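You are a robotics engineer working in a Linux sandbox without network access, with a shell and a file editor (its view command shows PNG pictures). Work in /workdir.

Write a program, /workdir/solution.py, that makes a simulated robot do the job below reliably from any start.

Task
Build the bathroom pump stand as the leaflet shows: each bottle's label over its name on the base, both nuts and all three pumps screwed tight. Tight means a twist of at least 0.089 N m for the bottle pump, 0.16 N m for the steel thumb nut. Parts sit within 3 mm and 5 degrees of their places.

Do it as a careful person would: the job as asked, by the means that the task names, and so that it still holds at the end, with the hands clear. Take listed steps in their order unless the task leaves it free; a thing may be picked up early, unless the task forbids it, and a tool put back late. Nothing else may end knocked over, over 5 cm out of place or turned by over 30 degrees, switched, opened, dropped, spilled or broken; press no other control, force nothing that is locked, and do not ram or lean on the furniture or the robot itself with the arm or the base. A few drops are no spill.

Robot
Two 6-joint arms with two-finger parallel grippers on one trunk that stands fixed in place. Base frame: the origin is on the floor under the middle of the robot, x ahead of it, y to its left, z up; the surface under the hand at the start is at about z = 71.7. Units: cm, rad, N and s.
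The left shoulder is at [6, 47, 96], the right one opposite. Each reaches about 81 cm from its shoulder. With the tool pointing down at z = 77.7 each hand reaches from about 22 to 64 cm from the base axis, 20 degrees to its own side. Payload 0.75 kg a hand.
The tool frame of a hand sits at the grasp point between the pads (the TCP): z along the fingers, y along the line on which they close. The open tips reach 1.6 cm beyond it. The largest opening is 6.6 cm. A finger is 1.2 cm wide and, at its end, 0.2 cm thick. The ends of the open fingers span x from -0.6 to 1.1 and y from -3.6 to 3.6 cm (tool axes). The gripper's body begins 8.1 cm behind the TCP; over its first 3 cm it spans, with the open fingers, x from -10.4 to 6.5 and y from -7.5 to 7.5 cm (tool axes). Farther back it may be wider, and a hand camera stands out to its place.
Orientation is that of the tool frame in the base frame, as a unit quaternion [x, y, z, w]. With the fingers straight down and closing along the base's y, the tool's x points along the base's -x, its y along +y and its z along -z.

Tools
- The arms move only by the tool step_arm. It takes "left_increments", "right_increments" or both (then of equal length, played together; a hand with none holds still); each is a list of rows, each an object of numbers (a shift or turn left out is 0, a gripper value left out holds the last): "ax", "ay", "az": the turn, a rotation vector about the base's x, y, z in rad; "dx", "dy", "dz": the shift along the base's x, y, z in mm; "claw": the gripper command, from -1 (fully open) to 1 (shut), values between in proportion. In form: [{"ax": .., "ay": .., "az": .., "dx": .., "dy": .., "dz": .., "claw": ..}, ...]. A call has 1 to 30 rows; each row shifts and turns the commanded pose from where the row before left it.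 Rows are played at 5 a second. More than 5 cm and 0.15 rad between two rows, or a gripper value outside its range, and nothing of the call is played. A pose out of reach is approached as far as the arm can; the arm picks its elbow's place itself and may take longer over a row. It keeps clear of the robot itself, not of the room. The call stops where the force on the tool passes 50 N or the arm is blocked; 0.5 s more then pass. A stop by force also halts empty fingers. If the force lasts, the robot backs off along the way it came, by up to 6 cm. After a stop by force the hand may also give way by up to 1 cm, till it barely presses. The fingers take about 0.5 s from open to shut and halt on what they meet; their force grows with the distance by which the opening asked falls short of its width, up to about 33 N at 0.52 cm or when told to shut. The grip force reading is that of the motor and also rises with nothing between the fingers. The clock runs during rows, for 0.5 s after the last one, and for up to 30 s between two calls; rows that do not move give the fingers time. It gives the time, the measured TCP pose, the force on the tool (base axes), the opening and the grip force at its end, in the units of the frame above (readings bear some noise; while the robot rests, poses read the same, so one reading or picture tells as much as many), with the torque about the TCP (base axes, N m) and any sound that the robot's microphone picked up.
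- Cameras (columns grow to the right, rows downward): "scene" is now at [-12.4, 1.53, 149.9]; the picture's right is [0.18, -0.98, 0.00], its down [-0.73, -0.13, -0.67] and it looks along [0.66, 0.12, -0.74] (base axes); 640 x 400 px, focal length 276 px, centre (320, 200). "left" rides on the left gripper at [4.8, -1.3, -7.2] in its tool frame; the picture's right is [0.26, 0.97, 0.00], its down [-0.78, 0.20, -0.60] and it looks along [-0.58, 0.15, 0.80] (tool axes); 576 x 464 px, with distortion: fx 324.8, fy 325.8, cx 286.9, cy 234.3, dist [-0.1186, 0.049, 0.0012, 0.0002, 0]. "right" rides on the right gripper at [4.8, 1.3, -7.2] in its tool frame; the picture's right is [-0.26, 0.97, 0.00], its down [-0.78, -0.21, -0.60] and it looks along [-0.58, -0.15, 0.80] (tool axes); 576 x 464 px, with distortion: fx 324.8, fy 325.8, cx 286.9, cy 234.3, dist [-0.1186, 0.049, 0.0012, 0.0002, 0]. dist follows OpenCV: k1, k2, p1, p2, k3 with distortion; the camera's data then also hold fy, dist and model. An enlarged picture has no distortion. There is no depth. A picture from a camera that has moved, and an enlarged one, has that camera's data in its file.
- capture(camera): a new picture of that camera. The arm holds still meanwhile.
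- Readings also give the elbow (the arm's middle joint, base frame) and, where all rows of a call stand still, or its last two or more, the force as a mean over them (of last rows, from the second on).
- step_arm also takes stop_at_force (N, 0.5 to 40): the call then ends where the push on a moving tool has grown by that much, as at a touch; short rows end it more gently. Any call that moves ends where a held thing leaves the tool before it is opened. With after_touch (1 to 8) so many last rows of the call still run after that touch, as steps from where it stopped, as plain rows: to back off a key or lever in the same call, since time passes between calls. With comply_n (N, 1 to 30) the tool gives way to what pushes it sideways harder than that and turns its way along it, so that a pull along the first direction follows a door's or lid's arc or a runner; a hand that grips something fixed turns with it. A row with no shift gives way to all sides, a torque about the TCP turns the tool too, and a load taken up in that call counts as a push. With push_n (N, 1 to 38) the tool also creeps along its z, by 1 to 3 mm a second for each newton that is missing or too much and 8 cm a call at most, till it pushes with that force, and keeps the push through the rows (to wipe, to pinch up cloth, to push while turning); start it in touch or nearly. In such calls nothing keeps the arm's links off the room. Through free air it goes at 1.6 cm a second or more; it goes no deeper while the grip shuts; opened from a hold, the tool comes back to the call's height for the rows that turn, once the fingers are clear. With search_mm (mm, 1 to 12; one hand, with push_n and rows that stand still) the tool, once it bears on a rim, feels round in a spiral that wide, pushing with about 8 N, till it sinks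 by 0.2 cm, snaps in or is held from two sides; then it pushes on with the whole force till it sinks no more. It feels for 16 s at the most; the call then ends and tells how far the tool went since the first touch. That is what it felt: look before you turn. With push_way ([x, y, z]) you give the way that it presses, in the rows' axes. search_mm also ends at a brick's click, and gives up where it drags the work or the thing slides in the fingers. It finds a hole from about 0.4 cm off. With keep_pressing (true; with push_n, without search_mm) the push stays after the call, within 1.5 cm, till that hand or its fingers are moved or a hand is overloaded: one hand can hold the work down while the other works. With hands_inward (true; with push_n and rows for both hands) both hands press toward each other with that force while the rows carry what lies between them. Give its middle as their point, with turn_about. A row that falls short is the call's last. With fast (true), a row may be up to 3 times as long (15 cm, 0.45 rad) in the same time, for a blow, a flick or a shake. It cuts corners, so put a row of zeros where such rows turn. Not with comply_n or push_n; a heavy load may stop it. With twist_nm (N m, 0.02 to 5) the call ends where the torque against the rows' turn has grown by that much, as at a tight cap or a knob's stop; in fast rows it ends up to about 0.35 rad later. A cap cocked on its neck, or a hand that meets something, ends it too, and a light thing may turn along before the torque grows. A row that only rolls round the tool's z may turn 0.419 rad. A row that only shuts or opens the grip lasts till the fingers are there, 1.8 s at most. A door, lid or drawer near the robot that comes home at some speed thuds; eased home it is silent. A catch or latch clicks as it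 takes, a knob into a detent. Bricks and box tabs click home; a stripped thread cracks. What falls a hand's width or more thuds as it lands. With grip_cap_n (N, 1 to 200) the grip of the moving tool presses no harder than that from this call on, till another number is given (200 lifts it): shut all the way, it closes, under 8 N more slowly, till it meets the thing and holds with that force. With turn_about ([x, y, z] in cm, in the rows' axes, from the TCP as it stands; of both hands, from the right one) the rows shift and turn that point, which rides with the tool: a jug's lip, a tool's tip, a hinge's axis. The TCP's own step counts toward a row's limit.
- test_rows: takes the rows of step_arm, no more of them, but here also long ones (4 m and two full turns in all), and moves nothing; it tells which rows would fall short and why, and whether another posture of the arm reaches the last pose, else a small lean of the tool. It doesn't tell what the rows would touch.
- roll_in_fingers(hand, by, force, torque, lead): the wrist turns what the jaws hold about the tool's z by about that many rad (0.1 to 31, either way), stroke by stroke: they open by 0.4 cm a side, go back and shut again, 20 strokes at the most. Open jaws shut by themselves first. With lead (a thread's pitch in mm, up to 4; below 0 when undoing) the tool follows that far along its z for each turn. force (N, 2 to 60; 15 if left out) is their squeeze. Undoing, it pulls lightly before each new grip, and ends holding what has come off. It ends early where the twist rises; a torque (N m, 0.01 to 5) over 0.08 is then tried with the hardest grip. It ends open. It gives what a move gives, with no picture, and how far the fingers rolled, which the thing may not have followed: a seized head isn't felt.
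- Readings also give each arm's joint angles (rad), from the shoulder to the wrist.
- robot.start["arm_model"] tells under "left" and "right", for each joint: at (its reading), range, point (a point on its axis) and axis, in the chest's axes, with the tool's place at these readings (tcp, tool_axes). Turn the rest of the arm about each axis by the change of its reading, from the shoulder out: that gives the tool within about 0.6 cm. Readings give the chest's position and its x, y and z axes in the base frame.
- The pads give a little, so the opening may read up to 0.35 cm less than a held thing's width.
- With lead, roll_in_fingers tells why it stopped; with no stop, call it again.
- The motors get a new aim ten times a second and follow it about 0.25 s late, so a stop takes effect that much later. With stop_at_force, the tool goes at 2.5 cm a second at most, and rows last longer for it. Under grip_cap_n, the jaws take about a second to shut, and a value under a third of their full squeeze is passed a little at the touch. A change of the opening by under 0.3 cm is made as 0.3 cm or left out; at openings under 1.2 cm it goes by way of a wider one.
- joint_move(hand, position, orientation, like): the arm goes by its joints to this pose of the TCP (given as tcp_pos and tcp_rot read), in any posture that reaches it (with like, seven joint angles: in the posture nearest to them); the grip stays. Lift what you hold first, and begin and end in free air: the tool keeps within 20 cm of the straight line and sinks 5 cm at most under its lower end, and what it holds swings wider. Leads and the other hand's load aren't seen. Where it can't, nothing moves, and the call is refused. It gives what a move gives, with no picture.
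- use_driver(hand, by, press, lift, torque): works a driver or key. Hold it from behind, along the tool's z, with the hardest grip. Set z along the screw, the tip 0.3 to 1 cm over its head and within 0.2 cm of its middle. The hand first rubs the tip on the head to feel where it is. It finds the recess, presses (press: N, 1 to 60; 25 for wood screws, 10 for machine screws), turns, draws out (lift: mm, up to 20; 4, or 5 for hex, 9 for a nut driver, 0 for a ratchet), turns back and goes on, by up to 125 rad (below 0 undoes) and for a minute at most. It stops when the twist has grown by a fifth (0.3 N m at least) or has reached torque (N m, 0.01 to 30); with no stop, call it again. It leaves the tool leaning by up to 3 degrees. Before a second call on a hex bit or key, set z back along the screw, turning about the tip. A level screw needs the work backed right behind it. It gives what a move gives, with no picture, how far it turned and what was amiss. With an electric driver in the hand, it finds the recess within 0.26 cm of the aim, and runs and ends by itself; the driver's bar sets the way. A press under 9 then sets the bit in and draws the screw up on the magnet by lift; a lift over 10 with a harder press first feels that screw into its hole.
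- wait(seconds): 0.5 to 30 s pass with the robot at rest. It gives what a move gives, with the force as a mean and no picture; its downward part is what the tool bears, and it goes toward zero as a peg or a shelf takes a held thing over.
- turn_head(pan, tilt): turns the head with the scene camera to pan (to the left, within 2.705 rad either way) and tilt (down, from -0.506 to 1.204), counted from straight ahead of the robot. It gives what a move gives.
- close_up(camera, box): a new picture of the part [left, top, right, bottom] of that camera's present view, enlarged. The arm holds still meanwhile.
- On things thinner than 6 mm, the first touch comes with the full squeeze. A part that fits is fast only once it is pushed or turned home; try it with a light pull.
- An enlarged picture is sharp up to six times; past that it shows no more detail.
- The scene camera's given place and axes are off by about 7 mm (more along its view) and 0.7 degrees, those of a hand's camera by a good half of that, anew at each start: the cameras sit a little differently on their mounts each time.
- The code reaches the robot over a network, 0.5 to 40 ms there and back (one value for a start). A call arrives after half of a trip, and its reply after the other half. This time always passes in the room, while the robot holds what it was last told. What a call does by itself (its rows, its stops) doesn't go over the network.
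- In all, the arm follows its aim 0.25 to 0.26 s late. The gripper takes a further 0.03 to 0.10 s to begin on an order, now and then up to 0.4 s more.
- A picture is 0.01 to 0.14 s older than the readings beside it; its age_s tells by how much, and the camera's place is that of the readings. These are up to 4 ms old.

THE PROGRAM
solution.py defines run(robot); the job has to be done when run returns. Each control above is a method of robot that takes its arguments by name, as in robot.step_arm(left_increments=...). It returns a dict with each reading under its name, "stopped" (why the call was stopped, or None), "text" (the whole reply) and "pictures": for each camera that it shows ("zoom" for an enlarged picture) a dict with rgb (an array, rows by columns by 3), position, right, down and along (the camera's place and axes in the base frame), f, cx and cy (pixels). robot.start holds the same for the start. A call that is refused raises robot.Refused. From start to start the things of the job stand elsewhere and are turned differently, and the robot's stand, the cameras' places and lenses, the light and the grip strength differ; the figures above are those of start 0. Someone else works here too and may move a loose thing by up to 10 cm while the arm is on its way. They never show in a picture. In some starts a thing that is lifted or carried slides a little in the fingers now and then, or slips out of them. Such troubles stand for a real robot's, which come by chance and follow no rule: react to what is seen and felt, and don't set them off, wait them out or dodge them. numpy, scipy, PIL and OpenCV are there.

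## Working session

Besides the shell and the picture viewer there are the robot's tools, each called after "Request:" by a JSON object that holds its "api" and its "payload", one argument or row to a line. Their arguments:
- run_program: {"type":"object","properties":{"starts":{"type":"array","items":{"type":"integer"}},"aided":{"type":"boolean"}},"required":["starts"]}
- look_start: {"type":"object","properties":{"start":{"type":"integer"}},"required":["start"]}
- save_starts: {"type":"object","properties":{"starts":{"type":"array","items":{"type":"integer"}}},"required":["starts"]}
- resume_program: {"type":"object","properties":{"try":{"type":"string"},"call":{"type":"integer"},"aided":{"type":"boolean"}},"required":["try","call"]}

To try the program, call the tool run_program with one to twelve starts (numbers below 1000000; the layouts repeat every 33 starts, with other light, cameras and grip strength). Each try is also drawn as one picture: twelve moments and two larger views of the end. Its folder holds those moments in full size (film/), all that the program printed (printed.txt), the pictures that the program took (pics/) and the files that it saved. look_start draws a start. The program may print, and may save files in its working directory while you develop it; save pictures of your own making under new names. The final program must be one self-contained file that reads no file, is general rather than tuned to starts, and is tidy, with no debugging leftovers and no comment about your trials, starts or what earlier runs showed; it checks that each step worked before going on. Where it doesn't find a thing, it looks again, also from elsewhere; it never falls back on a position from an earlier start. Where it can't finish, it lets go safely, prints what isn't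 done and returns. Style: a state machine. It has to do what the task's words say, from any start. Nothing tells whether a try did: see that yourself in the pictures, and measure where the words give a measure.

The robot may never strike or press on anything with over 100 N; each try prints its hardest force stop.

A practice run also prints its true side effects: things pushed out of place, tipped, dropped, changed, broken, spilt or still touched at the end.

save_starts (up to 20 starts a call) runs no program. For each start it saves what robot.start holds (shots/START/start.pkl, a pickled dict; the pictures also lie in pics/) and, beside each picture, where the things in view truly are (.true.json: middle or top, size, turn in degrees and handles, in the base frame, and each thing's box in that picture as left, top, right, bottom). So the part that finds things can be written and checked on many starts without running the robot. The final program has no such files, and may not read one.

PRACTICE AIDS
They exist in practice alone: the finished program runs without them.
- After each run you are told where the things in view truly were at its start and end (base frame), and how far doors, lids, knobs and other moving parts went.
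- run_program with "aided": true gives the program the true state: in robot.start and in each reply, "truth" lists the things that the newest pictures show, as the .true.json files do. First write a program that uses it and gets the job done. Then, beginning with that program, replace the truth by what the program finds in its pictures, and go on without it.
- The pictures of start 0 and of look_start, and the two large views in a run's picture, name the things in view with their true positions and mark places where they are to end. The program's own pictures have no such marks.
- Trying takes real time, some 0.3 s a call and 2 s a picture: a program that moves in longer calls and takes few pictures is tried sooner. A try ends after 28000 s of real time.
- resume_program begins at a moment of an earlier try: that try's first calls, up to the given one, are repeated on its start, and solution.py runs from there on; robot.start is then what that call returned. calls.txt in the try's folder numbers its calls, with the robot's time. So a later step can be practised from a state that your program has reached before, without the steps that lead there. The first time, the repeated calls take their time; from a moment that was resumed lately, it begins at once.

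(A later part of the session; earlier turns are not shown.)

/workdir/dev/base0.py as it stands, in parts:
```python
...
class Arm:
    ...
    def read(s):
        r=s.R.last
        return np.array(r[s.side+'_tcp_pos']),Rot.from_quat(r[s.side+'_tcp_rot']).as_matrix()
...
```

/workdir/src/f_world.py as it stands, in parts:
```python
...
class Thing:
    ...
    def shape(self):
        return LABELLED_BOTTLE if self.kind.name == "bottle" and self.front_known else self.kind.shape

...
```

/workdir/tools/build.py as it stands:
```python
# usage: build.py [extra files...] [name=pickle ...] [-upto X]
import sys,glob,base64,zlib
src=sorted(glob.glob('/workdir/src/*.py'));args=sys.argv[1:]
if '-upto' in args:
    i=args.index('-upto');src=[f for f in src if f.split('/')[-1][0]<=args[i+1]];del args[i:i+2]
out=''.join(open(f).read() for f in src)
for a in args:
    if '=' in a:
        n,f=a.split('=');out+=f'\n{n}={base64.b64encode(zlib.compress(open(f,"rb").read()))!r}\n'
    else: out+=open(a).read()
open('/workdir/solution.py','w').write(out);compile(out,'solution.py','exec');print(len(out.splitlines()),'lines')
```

```bash
cd /workdir && cat src/g_plan.py | sed -n 1,330p
```

```text
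# ---------------------------------------------------------------------------------------------
# Planning grasps and ways
# ---------------------------------------------------------------------------------------------

FREE, TIGHT = 2.0, 0.15
PARK = np.array([-0.9, -0.6, 2.05, 0.0, 1.7, 0.0])
TIP_CORNERS = np.c_[box_corners((-0.15, -0.65, 1.0), (0.87, 0.65, 1.6)), np.ones(8)]
PALM_CORNERS = np.c_[PALM.corners, np.ones(32)]
# The play that the joints need for aiming a part at the stand.
STAND_PLAY = np.array([0.05, 0.07, 0.15, 0.05, 0.05, 0.08, 0.03])
# How far a thing is lifted straight up to come free of the stand.
DRAW = {"bottle": 3.0, "plate": 3.2, "nut": 1.6, "pump": 11.3, "holder": 0.8}

# A grasp: the tool's pose in the thing's frame, the width between the pads, and if it suits the stand.
Grasp = collections.namedtuple("Grasp", "tool width cost mounts", defaults=(0.0, True))
Load = collections.namedtuple("Load", "thing grasp body origin")
# A visit takes or leaves a thing at a pose. Its two ways are shifts that lead out to free air.
Visit = collections.namedtuple("Visit", "arm grasp where slot opening empty_way loaded_way cost")


def any_of(results):
    return next(filter(None, results), None)


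def pinches(point, width, depth, closings, leans, cost=0.0, pad=PAD_X, cant=0.0):
    """Grasps round a point, closing across the thing's z and leaning about the line of closing."""
    return [Grasp(pose(point) @ turn_z(2 * PI * k / closings) @ turn_x(cant) @ turn_y(PI + lean)
                  @ shift(-pad, 0, -depth), width, cost + 0.8 * abs(lean) + 12 * abs(cant))
            for k in range(closings) for lean in sorted({s * rad(a) for a in leans for s in (-1, 1)})]


@functools.lru_cache(None)
def grasps_of(name):
    """The grasps of a kind of thing in which the fingers touch it with their pads alone."""
    if name == "bottle":
        found = (pinches((0, 0, 10.2), 2 * BOTTLE_HALF, 0.7, 4, (0, 20, 45, 65, 90))
                 + pinches((0, 0, 12.6), 2 * NECK_RADIUS, 1.0, 24, (0, 20, 40, 55), 0.6))
        found += [grasp._replace(mounts=False) for z, cost in ((6, 1), (2.5, 2))
                  for grasp in pinches((0, 0, z), 2 * BOTTLE_HALF, 0.7, 4, (45, 65, 90, 115, 135), cost)]
    elif name == "plate":
        found = [grasp for x in (0, -3.1, 3.1, -6, 6, -9, 9, -11.5, 11.5) for cant in (0, -0.13, 0.13, -0.26, 0.26)
                 for grasp in pinches((x, 0, 0.25), 4.8, 1.1 - 1.4 * abs(cant), 2, (0, 15, 30, 42),
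                                      0.4 * abs(x) + max(abs(x) - 6, 0), cant=cant)]
        found += [grasp for x in (0, -3.1, 3.1) for grasp in pinches((x, 0, 0.4), 4.8, 1.37, 2, (0,), 4 + abs(x))]
        found += [grasp._replace(mounts=False) for x in (-10, 10)
                  for grasp in pinches((x, 0, 0.25), 5.55, 1.05, 4, (0, 15, 25), 8) if abs(grasp.tool[0, 1]) > 0.5]
    elif name == "holder":
        found = [grasp for x in (0, -2, 2, -4, 4) for cant in (0, -0.15, 0.15)
                 for grasp in pinches((x, 0, 10.3), 5.0, 0.7 - 2.5 * abs(cant), 2, (0, 15, 30, 45),
                                      0.6 * abs(x), cant=cant)]
        found += [grasp for x in (-10.65, 10.65) for grasp in pinches((x, 0, 5), 5.0, 0.7, 2, (60, 90, 120), 2)
                  if grasp.tool[0, 2] * x < 0]
    elif name == "base":
        found = [grasp for x in (0, -1, 1, -2, 2)
                 for grasp in pinches((x, 0, 1.7), 5.4, 0.9, 2, (0, 5, 10, 20), 0.3 * abs(x))]
        found += [grasp for x in (-POST_X, POST_X) for grasp in pinches((x, 0, 10.8), 1.18, 1.0, 24, (0, 20, 35))]
    elif name == "nut":
        found = (pinches((0, 0, 0.9), 2 * NUT_RADIUS, 1.0, 24, (0,), pad=0)
                 + pinches((0, 0, 0.95), 2 * NUT_RADIUS, 1.1, 24, (20, 40, 55), 0.3)
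                 + pinches((0, 0, 0.95), 2 * NUT_RADIUS, 1.25, 24, (47,), 4))
        found += [grasp._replace(mounts=False) for grasp in pinches((0, 0, 0.6), 2 * NUT_RADIUS, 1.2, 12, (140, 180))]
    else:
        found = pinches((0, 0, 0.8), 2 * COLLAR_RADIUS, 1.0, 24, (105, 120, 140), -1)
        for z, width, cost in ((-1.25, 1.12, 1), (-4.5, 0.44, 3), (-8, 0.44, 4)):
            found += pinches((0, 0, z), width, 1.0, 24, (40, 65, 90, 115, 140), cost)
        found += [Grasp(turn @ shift(1.15, 0, 0.8) @ turn_y(-PI / 2) @ turn_z(s * PI / 2) @ shift(-PAD_X, 0, -1.2),
                        COLLAR_TOP, 3.5) for turn in turned(EYE, 2 * PI, PI / 12) for s in (-1, 1)]
        found = [grasp._replace(mounts=False) for grasp in found]
        found += pinches((0, 0, 0.8), 2 * COLLAR_RADIUS, 1.0, 24, (30, 45, 60, 75, 90), -0.4)
    body = KINDS[name].shape.solid
    return [g for g in found if fingers_solid(round(g.width + 0.5, 1)).at(g.tool).gap(body, 0.3) > 0.12]


class Planner:
    def __init__(self, arms, world):
        self.arms, self.world, self.mishaps = arms, world, []

    def room(self, arm, q, opening, obstacles, limit=FREE, load=None, floor=None):
        """The least room round the hand, the forearm and the load, up to a limit."""
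        parts = list(zip(arm.parts(q, opening), (0, 0.6, 0.8)))
        if load:
            parts.append((load.body.at(arm.forward(q) @ inv(load.grasp.tool)), 0))
        for part, margin in parts:
            height = part.low[2] - margin - (self.world.table if floor is None else floor)
            limit = min(limit, height if height < TIGHT else max(1, height - 1))
            for obstacle in obstacles:
                limit = min(limit, part.gap(obstacle, max(limit, 0) + margin + 0.01) - margin)
        return limit

    def _walk(self, arm, tool, offsets, opening, obstacles, floor, least, carried):
        """Yields for one shift of the hand after another its room, and if all is free there, till it is barred."""
        joints = arm.inverse(np.array([pose(offset) @ tool for offset in offsets]))
        for offset, q, usable in zip(offsets, joints, arm.passable(joints) & (arm.slack(joints).min(1) > least - 0.12)):
            room = free = self.room(arm, q, opening, obstacles, floor=floor) if usable else -np.inf
            if room < least:
                return
            if carried:
                solid = carried[0].at(pose(offset))
                gaps = np.array([solid.gap(obstacle, FREE) for obstacle in obstacles])
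                if (gaps < carried[1]).any():
                    return
                free = min(room, gaps.min(), solid.low[2] - floor - 1)
            yield room, free >= FREE

    def way_out(self, arm, tool, opening, obstacles, floor, least=TIGHT, lift=0.0, carried=None):
        """The shifts that lead the hand up by lift and on to free air, with their cost; or None.

        carried is the solid in the hand, with the gap that it has to keep from each obstacle.
        """
        setting = opening, obstacles, floor, least
        rise = spaced((0, 0, 0), UP * lift, 0.4 if lift < 1 else 1.2)
        rooms = [room for room, _ in self._walk(arm, tool, rise, *setting, carried if lift < 1 else None)]
        if len(rooms) < len(rise):
            return None
        back, home = -tool[:3, 2], unit((arm.shoulder - tool[:3, 3]) * (1, 1, 0))
        directions = [(0, UP), (0.3, back)] if carried else [(0, back), (0.3, UP)]
        directions.append((0.5, unit(UP + 0.5 * home)))
        if carried or least < 0:
            level = [turn_z(angle)[:3, :3] @ home for angle in rad([0, 30, -30, 60, -60, 90, -90, 135, -135, 180])]
            directions += [(0.8, way) for way in level] + [(1.0, unit(way + 0.7 * UP)) for way in level]
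        best = None
        for extra, direction in directions:
            offsets = rise[-1] + np.outer((0.5, 1, 1.6, 2.3, *np.arange(3, 24, 1.3)), direction)
            tightest = min(rooms)
            for offset, (room, free) in zip(offsets, self._walk(arm, tool, offsets, *setting, carried)):
                tightest = min(tightest, room)
                cost = extra + 3 * max(0, 1 - tightest) ** 2 + 0.02 * norm(offset)
                if best and cost > best[1] - 0.1:
                    break
                if free:
                    best = ([rise[-1], offset] if lift else [offset]), cost
                    break
        return best

    def visit(self, arm, thing, grasp, where, slot=None, bold=False):
        """How the arm gets to and from the thing at this pose, or None. Bold, it may nudge small parts."""
        tool, solid = where @ grasp.tool, self.world.body(thing).at(where)
        small = [t for t in self.world.nuts + self.world.pumps if bold and t.slot is None]
        others, floor = self.world.solids(thing, *small), min(self.world.table, solid.low[2])
        q, least = arm.inverse(tool), 0 if bold else TIGHT
        openings = [min(FULL_OPENING, grasp.width + play) for play in (2.2, 1.4, 0.8)]
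        rooms = [self.room(arm, q, opening, others + [solid], floor=floor) for opening in openings]
        opening = openings[int(np.argmax(rooms))]
        empty = max(rooms) >= least and self.way_out(arm, tool, opening, others + [solid], floor, least)
        if not empty:
            return None
        if thing is self.world.base:
            return Visit(arm, grasp, where, slot, opening, empty[0], [], empty[1])
        if self.world.on_stand(where):
            lifts, gaps = [DRAW[thing.kind.name]], 0.6
        else:
            lifts, gaps = [0.8, 0], np.array([solid.gap(other, 0.5) for other in others]) - (0.3 if bold else 0.06)
        for extra, lift in enumerate(lifts):
            loaded = self.way_out(arm, tool, grasp.width, others, floor, least, lift, (solid, gaps))
            if loaded:
                return Visit(arm, grasp, where, slot, opening, empty[0], loaded[0], empty[1] + loaded[1] + extra)
        return None

    def strains(self, poses, grasps, lift, bold=False):
        """For each pose, and each grasp by each arm, the strain of being there and a little above."""
        tools, widths, costs, mounts = (np.array(column) for column in zip(*grasps))
        result = np.full((len(poses), len(self.arms), len(grasps)), np.inf)
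        for row, where in zip(result, poses):
            placed = where @ tools
            tips = (placed[:, 2] @ TIP_CORNERS.T).min(1) - np.abs(placed[:, 2, 1]) * widths / 2
            fits = np.minimum(tips, (placed[:, 2] @ PALM_CORNERS.T).min(1) - 0.6) > self.world.table - 0.1
            play = STAND_PLAY if self.world.on_stand(where) else -0.015 if bold else 0.03
            if self.world.on_stand(where):
                fits &= mounts
            both = np.array([placed[fits], shift(z=lift) @ placed[fits]])
            for cells, arm in zip(row, self.arms):
                cells[fits] = arm.strain(arm.inverse(both), play).max(0) + costs[fits] + self._distrust(arm, both[0])
        return result.reshape(len(poses), -1)

    def _distrust(self, arm, tools):
        """A cost for tool poses like those in which this arm has had more than one mishap."""
        apart = [norm((tools - visit.where @ visit.grasp.tool) * (1, 1, 1, 0.1), axis=(1, 2))
                 for visit in self.mishaps if visit.arm is arm]
        return 1.5 * np.maximum(np.exp(-np.square(apart)).sum(0) - 1, 0)

    def can_take(self, thing):
        grasps = grasps_of(thing.kind.name)
        strains = self.strains([thing.pose], grasps, 0.8)[0]
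        hands = list(itertools.product(self.arms, grasps))
        easiest = [hands[k] for k in strains.argsort() if strains[k] < 20]
        return any(self.visit(arm, thing, grasp, thing.pose) for arm, grasp in easiest)

    def blockers(self, thing):
        """The loose things that have to go before this one can be taken, the nearest first."""
        movable = self.world.loose + [self.world.holder]
        gaps = {t: thing.solid.gap(t.solid, 18) for t in movable if t.solid and t is not thing}
        result = sorted((t for t in gaps if gaps[t] < 18), key=lambda t: (t is not self.world.holder, -gaps[t]))
        for spared in [None] + result:
            with self.world.supposing(gone=[t for t in result if t is not spared]):
                free = self.can_take(thing)
            if free:
                result = [t for t in result if t is not spared]
            elif spared is None:
                return []
        return sorted(result, key=gaps.get)

    def route(self, thing, bearer=None, aside=None, bold=False):
        """The first two visits of the easiest way to bring a thing to its slot, or None.

        It may be put down and taken anew twice on its way. bearer is the arm that already holds
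        it. With aside it first has to go to a place on the table that this function accepts.
        """
        grasps = grasps_of(thing.kind.name) + ([bearer.load.grasp] if bearer else [])
        stops = functools.partial(Stops, self, thing, grasps, bold)
        slots, extra = self.world.slots(thing)
        origin = stops([thing.pose], [0], 0.8)
        goal = stops([self.world.base.pose @ slot for slot in slots], extra, DRAW[thing.kind.name] + 1, slots)
        if bearer:
            origin.begin_in(bearer)
        visits = None if aside else cheapest_visits([origin, goal])
        if visits or not (bearer or bold or self.can_take(thing)):
            return visits
        spots, extra = self.world.spots(thing, bearer.load.origin if bearer else thing.pose,
                                        bold and thing is self.world.holder)
        if not spots:
            return None
        table = stops(spots, extra, 3.0)
        if not aside:
            return cheapest_visits([origin, table, goal]) or cheapest_visits([origin, table, table, goal])
        for _ in range(40):
            visits = cheapest_visits([origin, table, goal]) or cheapest_visits([origin, table])
            if not visits or aside(visits[1].where):
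                return visits
            table.shun(visits[1].where)
        return None

    def awkwardness(self, where):
        """How badly a stand at this pose suits the arms: up to 0 all is well, from 1 on it should be moved.

        The plate needs room beside the robot's deck, and each thread an arm that reaches it from above.
        A stand that points at an arm and ends just out of its reach leaves no table for handing parts over.
        """
        wrists = put(where, [(x, 0, 16 + HAND_LENGTH) for x in (-POST_X, *self.world.pockets, POST_X)])
        reaches = np.array([norm(wrists - arm.shoulder, axis=1) for arm in self.arms])
        near = self.world.deck.high[0] + 2.3 - put(where, PLATE.solid.corners)[:, 0].min()
        far = (reaches.min(0).max() - 57.5) / 2.2
        in_the_way = max(min(3.2 - abs(reach.max() - 75.3), np.ptp(reach) - 20) for reach in reaches)
        return max(near, far, in_the_way)

    def slide(self):
        """The two visits that shift the empty base over free table to where it suits the arms better, or None.

        Held by its middle pocket it can go any way; held by a post it can only be drawn lengthwise.
        """
        base, others, steps = self.world.base, self.world.solids(self.world.base), range(-8, 9)
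        gaps, present = [base.solid.gap(other, 2.5) - 0.1 for other in others], self.awkwardness(base.pose)

        def berth(move):
            return base.pose @ shift(*move[:2]) @ turn_z(move[2] / POST_X)

        def is_free(move):
            solids = [BASE.solid.at(berth(share * move)) for share in (1, 0.75, 0.5, 0.25)]
            return all(solid.gap(other, 2.5) > gap for solid in solids for other, gap in zip(others, gaps))

        for by_post in (False, True):
            moves = np.array(list(itertools.product(steps, *([[0], [0]] if by_post else [steps, range(-6, 7, 2)]))))
            costs = norm(moves, axis=1) + [10 * (max(-0.5, self.awkwardness(berth(move))) - present) for move in moves]
            best = list(itertools.islice((k for k in costs.argsort() if costs[k] < -2 and is_free(moves[k])), 40))
            if best:
                grasps = [grasp for grasp in grasps_of("base") if (grasp.width < 2) == by_post]
                stops = functools.partial(Stops, self, base, grasps, False, lift=3.0)
                visits = cheapest_visits([stops([base.pose], [0]), stops(list(map(berth, moves[best])), costs[best])])
                if visits:
                    return visits
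        return None

    def escape(self, arm):
        """The shifts that lead from where the hand is to free air without getting tighter, or None."""
        tool, load = arm.tool, arm.load
        others = self.world.solids(load and load.thing)
        least = min(-0.1, self.room(arm, arm.q, arm.opening, others) - 0.2)
        lift, carried = 0, None
        if load:
            where = tool @ inv(load.grasp.tool)
            solid = load.body.at(where)
            carried = solid, np.array([solid.gap(other, 0.5) for other in others]) - 0.2
            if self.world.on_stand(where):
                seat = self.world.base.pose @ self.world.slots(load.thing)[0][0]
                lift = max(1, seat[2, 3] + DRAW[load.thing.kind.name] - where[2, 3])
        found = self.way_out(arm, tool, arm.opening, others, self.world.table, least, lift, carried)
        return found and found[0]

    def travel(self, arm, goal, margin):
        """Joint angles, from the arm's own to the goal, between which it can glide, or None."""
        obstacles, opening = self.world.solids(arm.load and arm.load.thing), arm.opening
        ends = [arm.q, goal]
        places = [arm.forward(q)[:3, 3] for q in ends]
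        rooms = [self.room(arm, q, opening, obstacles, margin, arm.load) - 0.4 for q in ends]

        def roomy(q):
            place = arm.forward(q)[:3, 3]
            need = min(margin, *(room + 0.12 * norm(place - end) for room, end in zip(rooms, places)))
            return self.room(arm, q, opening, obstacles, need, arm.load) >= need

        vias = [arm.solve(shift(z=z) @ arm.forward(q)) for q in ends for z in (4, 10)]
        for q, share in itertools.product(ends + [np.mean(ends, 0)], (0.2, 0.5, 1)):
            vias.append(q + share * (np.array([0, -0.45, 1.7, 0, 0, 0]) - q) * (0, 1, 1, 0, 0, 0))
        vias += [np.r_[q[0], -0.45, 1.7, 0, 1.5, q[5] / 2] for q in ends]
        scatter = np.random.default_rng(0).normal(scale=np.outer(np.linspace(0.05, 0.3, 90), (1, 1, 1, 2, 2, 2)))
        nodes, least = list(ends), np.minimum(arm.slack(arm.q), 0) - 0.05

        @functools.lru_cache(None)
        def open_between(a, b):
            path = arm.sweep(nodes[a], nodes[b], 2.0, 0.12)[:-1]
            return all((arm.slack(q) > least).all() and roomy(q) for k in (0, 2, 1, 3) for q in path[k::4])

        for batch in (vias, np.vstack([q + scatter for q in ends])):
            nodes += [q for q in batch if q is not None and (arm.slack(q) > 0).all() and roomy(q)]
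            scaled = np.array(nodes) * (1.5, 1.5, 1, 0.6, 0.6, 0.5)
            path = shortest_open_path(0.3 + norm(scaled[:, None] - scaled, axis=2), open_between)
            if path:
                return [nodes[k] for k in path]
        return None

    def stroke(self, thing, thread, turns, rise, skew):
        """The best grip from above for one of these clockwise turns of a mounted thing, or None.

        Gives a visit, and the least and the most turn that the hand can make from it. A skew from the
        thread's directions of grip lets the fingers past a neighbour's spout.
        """
        angles, options, opening = np.arange(-59, 60) * 0.1, [], thread.width + 1.4
        swings = np.array([nudged(thing.pose, np.r_[0, 0, 0, -angle * UP]) for angle in angles])
        for arm, closing, lean in itertools.product(self.arms, thread.closings, rad([0, -7, 7, -14, 14, -22, 22])):
```

```bash
cd /workdir && ls runs/074_start510/film; sed -n 402,420p src/h_eyes.py; cat src/f_world.py; cat runs/074_start510/pics/276_zoom.json
```

```text
00_0s.png
01_33s.png
02_59s.png
03_126s.png
04_187s.png
05_259s.png
06_321s.png
07_447s.png
08_619s.png
09_816s.png
10_905s.png
11_1019s.png
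        """Looks at a thing closely from two or more sides, and loses it if it isn't there."""
        world, views = self.world, []
        faces = [thing.pose @ turn for turn in turned(EYE, 2 * PI, PI / 2)] if thing in world.bottles else []

        def wish(toward, _):
            cost = 1.5 * np.abs(toward[..., 2] - 0.85)
            for earlier in views:
                apart = norm(toward - unit(earlier.eye - thing.solid.points.mean(0)), axis=-1)
                cost = cost + 7 * np.clip(1 - apart / 0.7, 0, 1)
            return cost - sum(1.5 * (toward @ face[:3, 1] < -0.4) for face in faces)

        while len(views) < (5 if faces else 2):
            points = thing.solid.points[::len(thing.solid.points) // 40]
            view = self.look_at(points, thing.kind.distance, world.solids(thing), wish)
            views += [view] if view else []
            if (len(views) > 1 or not view) and not self._locate(thing, views or [self.scene(points)]):
                self.refute(thing)
                return
            if len(views) > 1 and thing in world.bottles:


# ---------------------------------------------------------------------------------------------
# What is known about the things on the table
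# ---------------------------------------------------------------------------------------------

ZONE = ((19, -64), (82, 70))
SEAT, NUT_SEAT, NUT_TRAVEL, PUMP_SEAT, PUMP_TRAVEL = 0.8, POST_TOP + PLATE_THICKNESS, 0.62, 12.85, 0.8
FINISHED_STAND = Solid.around([box_corners((-12.8, -3.35, 0), (12.8, 3.35, POCKET_FLOOR)),
                               box_corners((-12.8, -2.6, 0), (12.8, 2.6, 14)),
                               box_corners((-7.8, -3, 14), (7.8, 1.5, PUMP_SEAT + PUMP_TOP))], 1.0)
UPRIGHT, LOOSE = (0.6, 0.6, 0.2, 0.01, 0.01, 0.1), (0.6, 0.6, 0.6, 0.15, 0.15, 0.15)


def pump_lying(height, lean=0.0):
    return shift(z=height) @ turn_y(PI / 2 + lean) @ shift(z=-0.8) @ turn_z(PI)


def nut_on_rim(lean=0.0):
    return shift(z=NUT_RADIUS + 0.4 * lean) @ turn_y(PI / 2 + lean) @ shift(z=-0.9)


def is_perched(slot):
    """Tells whether a pump at this pose on the base hangs on the rim of its bottle's neck."""
    return slot[2, 2] > 0.95 and slot[2, 3] + 3 * norm(slot[:2, 2]) > PUMP_SEAT + PUMP_TRAVEL + 0.6


class Kind:
    """A sort of thing: how it looks and how it may rest on the table.

    rests holds groups of resting poses, the likeliest first, in which its patterns are sought. A fit
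    counts from the given quality on, and the thing is looked at from the given distance.
    """

    def __init__(self, name, shape, quality, distance, *rests, sketch=None, patterns=None):
        self.name, self.shape, self.sketch, self.patterns = name, shape, sketch or shape, patterns or [shape]
        self.quality, self.distance, self.rests = quality, distance, rests

    def spread(self, where):
        """How far a pose found by the search may be off."""
        tilted = self.name != "holder" and abs(where[2, 2]) < 0.998
        return LOOSE if self.name == "pump" or tilted else UPRIGHT


EYE, NUT_FLIPPED = np.eye(4), shift(z=NUT_TOP) @ turn_x(PI)
NUT_FALLEN = [NUT_FLIPPED] + turned(nut_on_rim(), 2 * PI, 0.22) + turned(shift(z=0.56) @ turn_y(0.84), 2 * PI, 0.3)
KINDS = {kind.name: kind for kind in (
    Kind("leaflet", LEAFLET, 0.68, 45, turned(turn_z(-2.7), 2.3, 0.025)),
    Kind("holder", HOLDER, 0.62, 40,
         turned(EYE, PI, 0.06) + turned(shift(z=11.25) @ turn_y(PI / 2) @ shift(z=-5.35), 2 * PI, 0.1),
         turned(shift(z=4.47) @ turn_x(1.76), 2 * PI, 0.06) + turned(shift(z=10.7) @ turn_x(PI), PI, 0.06)),
    Kind("base", BASE, 0.6, 36, turned(EYE, PI, 0.045)),
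    Kind("plate", PLATE, 0.7, 34, turned(shift(z=REST_HEIGHT), PI, 0.045), turned(EYE, PI, 0.045),
         [rest for tilt in (turn_y(0.07), turn_x(0.35)) for rest in turned(shift(z=0.85) @ tilt, 2 * PI, 0.05)]),
    Kind("bottle", BOTTLE, 0.62, 28, turned(EYE, PI / 2, 0.17),
         [rest for height, lean in ((2.3, 0), (3.8, 0.3), (3.8, -0.2))
          for rest in turned(shift(z=height) @ turn_y(PI / 2 + lean) @ shift(z=-6), 2 * PI, 0.09)],
         patterns=[bottle_shape(creases=True)]),
    Kind("nut", NUT, 0.74, 21, [EYE], [shift(z=0.6)], NUT_FALLEN),
    Kind("pump", PUMP, 0.58, 27, [rest for height in (1.42, 2.05) for rest in turned(pump_lying(height), 2 * PI, 0.05)],
         [rest for height, lean in ((2.8, 0), (1.5, 0.15), (1.9, -0.15), (2.9, 0.17), (2.6, -0.2))
          for rest in turned(pump_lying(height, lean), 2 * PI, 0.06)],
         sketch=pump_shape(sketch=True), patterns=[pump_shape(sketch=True, tube_tone=tone) for tone in (1, -1)]))}

# How a part may sit, from its slot, if it has got stuck on its way in.
ASKEW = {"bottle": [shift(z=rise) @ turn @ turn_x(lean) @ turn.T for turn in turned(EYE, 2 * PI, PI / 8)
                    for rise, lean in ((0.1, 0.06), (0.2, 0.11), (1.5, 0.1), (1.3, 0.2))] + [shift(z=1.6)],
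         "plate": [shift(z=rise) @ turn_y(lean) for rise, lean in ((1.7, 0), (2.2, 0), (0.9, 0.075), (0.9, -0.075))]}


class Thing:
    """A thing on the table. Its pose is None while it is lost; slot is its pose on the base."""

    def __init__(self, kind, name=None):
        self.kind, self.name = KINDS[kind], name or kind
        self.last_pose, self.unexplored, self.warmth, self.moves, self.twisted = None, 1.0, 0.0, 0, 0.0
        self.lose()

    def lose(self):
        self.pose, self.solid = None, None
        self.doubt()

    def doubt(self):
        """Keeps no more of what is known about the thing than roughly where it is."""
        self.slot, self.examined, self.tight = None, False, False
        self.front_known = self.kind.name != "bottle"

    def set_pose(self, where):
        self.pose, self.last_pose, self.solid = where, where, self.kind.shape.solid.at(where)

    @property
    def shape(self):
        return LABELLED_BOTTLE if self.kind.name == "bottle" and self.front_known else self.kind.shape

    @property
    def done(self):
        return self.slot is not None and (self.tight or self.kind.name in ("bottle", "plate"))


class World:
    def __init__(self, shoulder_height):
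        self.table, self.deck, self.rest = 72.0, DECK.at(shift(z=shoulder_height)), None
        self.leaflet, self.holder, self.base, self.plate = (Thing(n) for n in ("leaflet", "holder", "base", "plate"))
        self.bottles = [Thing("bottle", name + " bottle") for name in ("body wash", "conditioner", "shampoo")]
        self.nuts, self.pumps = [Thing("nut") for _ in range(2)], [Thing("pump") for _ in range(3)]
        self.steps = [self.bottles, [self.plate], self.nuts, self.pumps]
        self.parts = sum(self.steps, [])
        self.things = [self.leaflet, self.holder, self.base] + self.parts
        self.pockets, self.holder_home = [POCKET_PITCH, 0, -POCKET_PITCH], None
        xs, ys = (np.arange(low + 2, high, 2.0) for low, high in zip(*ZONE))
        self.grid, self.grid_shape = np.array(list(itertools.product(xs, ys, [0.0]))), (len(xs), len(ys))
        self.unseen, self.bare = np.ones(len(self.grid)), np.zeros(len(self.grid), bool)

    def shrunk(self, marks):
        """Marks on the grid as a table, without those at the rim of a marked area."""
        return cv2.erode(marks.reshape(self.grid_shape).astype(np.uint8), np.ones((3, 3)))

    def solids(self, *left_out):
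        left_out += tuple(self.riders()) if self.holder in left_out else ()
        things = [t.solid for t in self.things if t.solid and t not in left_out]
        return things + [self.deck] + ([self.rest] if self.rest else [])

    @property
    def mounted(self):
        return [t for t in self.parts if t.slot is not None]

    @property
    def loose(self):
        return [t for t in self.parts if t.slot is None and t.solid]

    @property
    def holder_away(self):
        if self.holder_home is None or self.holder.pose is None:
            return self.holder_home is not None
        return norm(difference(self.holder.pose, self.holder_home) * (1, 1, 1, 10, 10, 10)) > 2.5

    def riders(self):
        """The small parts that lie in the holder and go where it goes."""
        small = [t for t in self.nuts + self.pumps if t.solid and self.holder.solid]
        return [t for t in small
                if (np.abs(put(inv(self.holder.pose) @ t.pose, (0, 0, 0.8)) - 5 * UP) < (10.5, 4.6, 4.2)).all()]

    def body(self, thing):
        """The solid that moves with a thing, in its own frame."""
        if thing is not self.holder:
            return thing.kind.shape.solid
        pieces = [put(inv(thing.pose) @ t.pose, piece) for t in self.riders() for piece in t.kind.shape.pieces]
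        return Solid.around(HOLDER.pieces + pieces, HOLDER.step)

    def move(self, thing, where):
        """Moves a thing together with what is on it."""
        for rider in self.riders() if thing is self.holder else []:
            rider.set_pose(where @ inv(thing.pose) @ rider.pose)
        for part in self.mounted if thing is self.base else []:
            part.set_pose(where @ part.slot)
        thing.set_pose(where)

    def mount(self, thing, slot):
        thing.slot, thing.examined = slot, True
        thing.set_pose(self.base.last_pose @ slot)

    @contextlib.contextmanager
    def supposing(self, moved=(), gone=(), finished=False):
        """Within this, some things are moved or gone, and the stand may be as good as finished."""
        saved = [dict(vars(t)) for t in self.things]
        for thing, where in moved:
            self.move(thing, where)
        for thing in gone:
            thing.solid = None
        if finished:
            self.base.solid = FINISHED_STAND.at(self.base.pose)
        try:
            yield
        finally:
            for thing, state in zip(self.things, saved):
                vars(thing).update(state)

    def stand(self):
        """The shape of the base with the bottles and the plate that are on it, and those things."""
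        members = [t for t in self.mounted if t.kind.name in ("bottle", "plate")]
        return Shape.joined([(BASE, EYE)] + [(t.kind.shape, t.slot) for t in members]), members + [self.base]

    def slots(self, thing):
        """The poses, in the base's frame, in which this thing may be let go, with a cost for each."""
        if thing is self.holder:
            return [inv(self.base.pose) @ (thing.pose if self.holder_home is None else self.holder_home)], [0]
        if thing in self.bottles:
            return [shift(self.pockets[self.bottles.index(thing)], 0, SEAT)], [0]
        if thing is self.plate:
            return [shift(z=POST_TOP) @ turn_z(yaw) for yaw in (0, PI)], [0, 0]
        if thing in self.nuts:
            places, z = (-POST_X, POST_X), NUT_SEAT + NUT_TRAVEL
        else:
            places, z = self.pockets, PUMP_SEAT + PUMP_TRAVEL
        taken = [t.slot[0, 3] for t in self.mounted if t.kind is thing.kind and t is not thing]
        slots = [shift(x, 0, z) @ turn for x in places if all(abs(x - other) > 1 for other in taken)
                 for turn in turned(EYE, 2 * PI, PI / 12)]
        return slots, [self._crowding(thing, slot) + 0.3 * (slot[0, 0] < 0.99) for slot in slots]

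    def _crowding(self, thing, slot):
        """A cost for putting a pump where the hand will have to pass it with the next ones."""
        waiting = [t.pose[:3, 3] for t in self.loose if thing in self.pumps and t in self.pumps and t is not thing]
        side = np.sign(put(inv(self.base.last_pose), np.mean(waiting, 0))[0]) if waiting else 0
        return 0.08 * abs(slot[0, 3]) + 0.22 * (side * slot[0, 3] + POCKET_PITCH)

    def slot_at(self, thing, where):
        """The slot in which a thing seen at this pose sits, or None. Once it is screwed on, a rough match does."""
        local, lean = inv(self.base.last_pose) @ where, 0.05 if thing in self.bottles else 0.09
        off = 0.5 if thing in self.pumps else 0.35
        if thing.twisted > 2 * PI:
            off, lean = 0.8, 0.15
        for slot in self.slots(thing)[0]:
            if thing in self.pumps and is_perched(local) and norm(local[:2, 3] - slot[:2, 3]) < 1:
                return local
            if thing in self.nuts + self.pumps:
                height = np.clip(local[2, 3], NUT_SEAT if thing in self.nuts else PUMP_SEAT, slot[2, 3])
                slot = shift(slot[0, 3], 0, height) @ turn_z(heading(local[:3, 0]))
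            if (np.abs(difference(local, slot)) < (off, off, off, lean, lean, 0.08)).all():
                return slot
        return None

    def on_stand(self, where):
        """Tells whether a thing at this pose stands in the base or sits on it."""
        x, y, z = put(inv(self.base.last_pose), where[:3, 3])
        return abs(x) < POST_X + 1 and abs(y) < 1 and z > 0.3 and where[2, 2] > 0.95

    def spots(self, thing, origin, cramped):
        """The free poses in which a thing that lay at origin may be put down, with a cost for each.

        cramped also allows those close to other things.
        """
        def same_side_up(lying, step):
            return max((lying @ turn for turn in turned(EYE, 2 * PI, step)), key=lambda m: m[2, :3] @ origin[2, :3])

        if thing is self.plate and self.rest:
            moves = list(itertools.product((-3, 0, 3), (-1.7, 0, 1.7), (-0.2, 0, 0.2)))
            poses = [self.rest.where @ shift(x, y, REST_HEIGHT) @ turn_z(yaw) for x, y, yaw in moves]
            return poses, 0.2 * norm(moves, axis=1)
        rests = [same_side_up(pump_lying(COLLAR_RADIUS) @ shift(z=2), PI / 12) if thing in self.pumps else EYE]
        if thing in self.bottles and origin[2, 2] < 0.7:
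            rests.append(same_side_up(shift(z=BOTTLE_HALF) @ turn_y(PI / 2) @ shift(z=-7), PI / 2))
        if thing in self.nuts and origin[2, 2] < -0.5:
            rests += [nut_on_rim(0.17) @ turn for turn in turned(EYE, 2 * PI, PI / 6)]
        if thing is self.holder:
            rests = [pose((0, 0, origin[2, 3] - HOLDER.solid.at(origin).low[2]), origin[:3, :3])]
        turns = [turn for rest in rests for turn in turned(rest, 2 * PI, PI / 2 if thing in self.nuts else PI / 6)]
        body, others = self.body(thing), self.solids(thing)
        outlines = [body.at(turn).points[::len(body.points) // 50] for turn in turns]
        bare = self.bare | (thing.solid.distance(self.grid + UP * (self.table + 0.3)) < 2.5)
        bare = bare.reshape(self.grid_shape) if cramped else self.shrunk(bare)
        poses, costs, berth = [], [], 38 if thing is self.holder else 0
        places = set(itertools.product(range(25, 62, 4), range(-60, 58, 4)))
        if thing in self.nuts:
            places |= set(itertools.product(range(25, 52, 2), range(-14, 15, 2)))
        if cramped:
            places |= {place for place in itertools.product(range(25, 62, 2), range(-60, 58, 2))
                       if norm(place - origin[:2, 3]) < 20}
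        for x, y in sorted(places):
            for turn, outline in zip(turns, outlines):
                points = outline + (x, y, self.table)
                cells = np.round((points - self.grid[0])[:, :2] / 2).astype(int)
                if (cells >= 0).all() and (cells < bare.shape).all() and bare[tuple(cells.T)].all():
                    low, high = points.min(0) - 6, points.max(0) + 6
                    near = [other for other in others if (high > other.low).all() and (low < other.high).all()]
                    gap = min([6] + [other.distance(points).min() for other in near])
                    if cramped and gap > 1:
                        gap = min([6] + [body.at(shift(x, y, self.table) @ turn).gap(other, 6) for other in near])
                    if gap > (1 if cramped else 2):
                        poses.append(shift(x, y, self.table) @ turn)
                        costs.append(0.3 * (6 - gap) + 0.02 * abs(norm((x, y) - self.base.pose[:2, 3]) - berth))
        return poses, costs
{"position": [-12.94, -0.01, 148.98], "right": [-0.0017, -1.0, 0.0], "down": [-0.8124, 0.0014, -0.583], "along": [0.583, -0.001, -0.8124], "f": 899.7, "cx": 363.3, "cy": 179.0, "age_s": 0.027}
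```

View /workdir/runs/074_start510/pics/276_zoom.png

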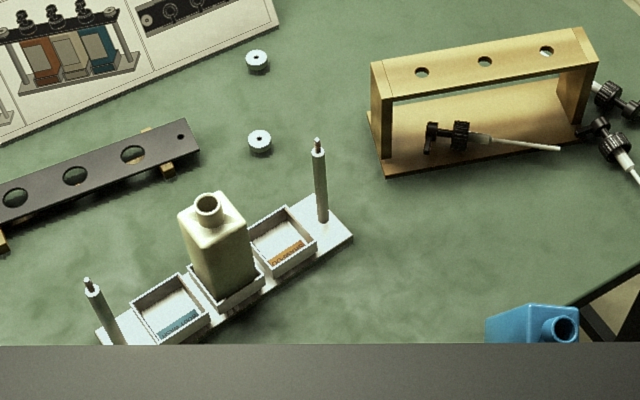

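```bash
cd /workdir && python3 - <<'E'
import cv2,numpy as np,json
d='runs/074_start510/'
a=cv2.imread(d+'film/06_321s.png'); print(a.shape)
h,w=a.shape[:2]
a=cv2.resize(a[int(.25*h):int(.7*h),int(.35*w):int(.8*w)],(800,500),interpolation=cv2.INTER_CUBIC)
b=cv2.resize(cv2.imread(d+'pics/267_zoom.png'),(620,500))
cv2.imwrite('v/a.png',np.hstack([a,b]))
for n in (258,267): print(open(d+f'pics/{n}_zoom.json').read())
E
```

```text
(400, 640, 3)
{"position": [27.64, -1.42, 81.92], "right": [0.9482, 0.3049, 0.0898], "down": [-0.0288, -0.1989, 0.9796], "along": [0.3165, -0.9314, -0.1799], "f": 470.7, "cx": 341.9, "cy": 365.6, "age_s": 0.023}
{"position": [27.68, -1.65, 81.77], "right": [0.9487, 0.3051, 0.0824], "down": [-0.0257, -0.1855, 0.9824], "along": [0.3149, -0.9341, -0.1682], "f": 481.4, "cx": 293.5, "cy": 312.3, "age_s": 0.021}
```

View /workdir/v/a.png

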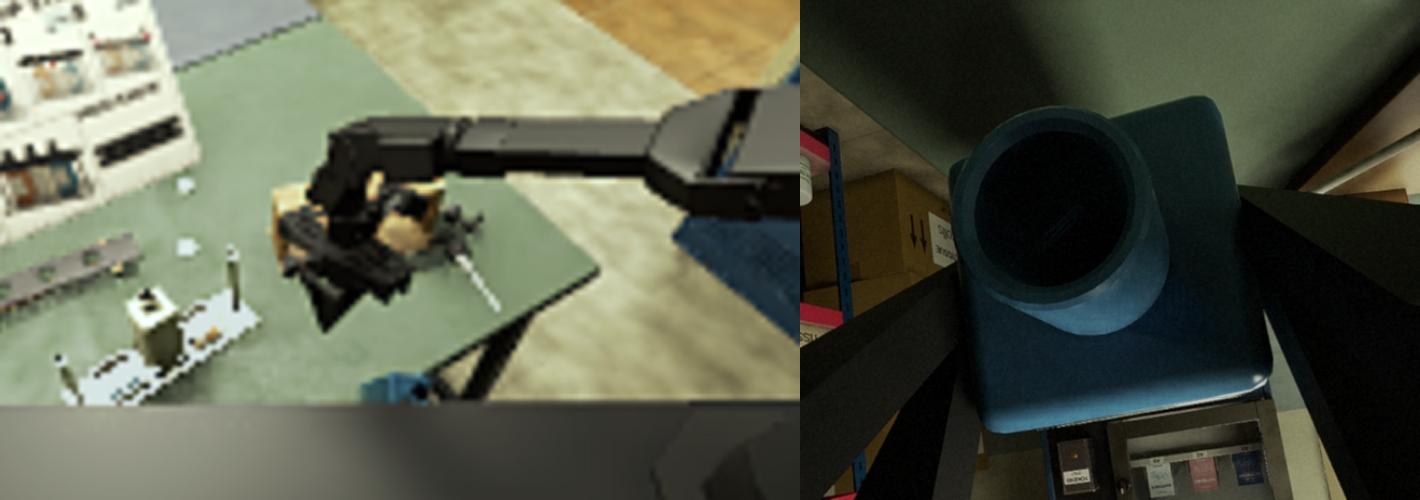

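```bash
cd /workdir && python3 tools/build.py dev/trace.py
```

```text
3268 lines
```

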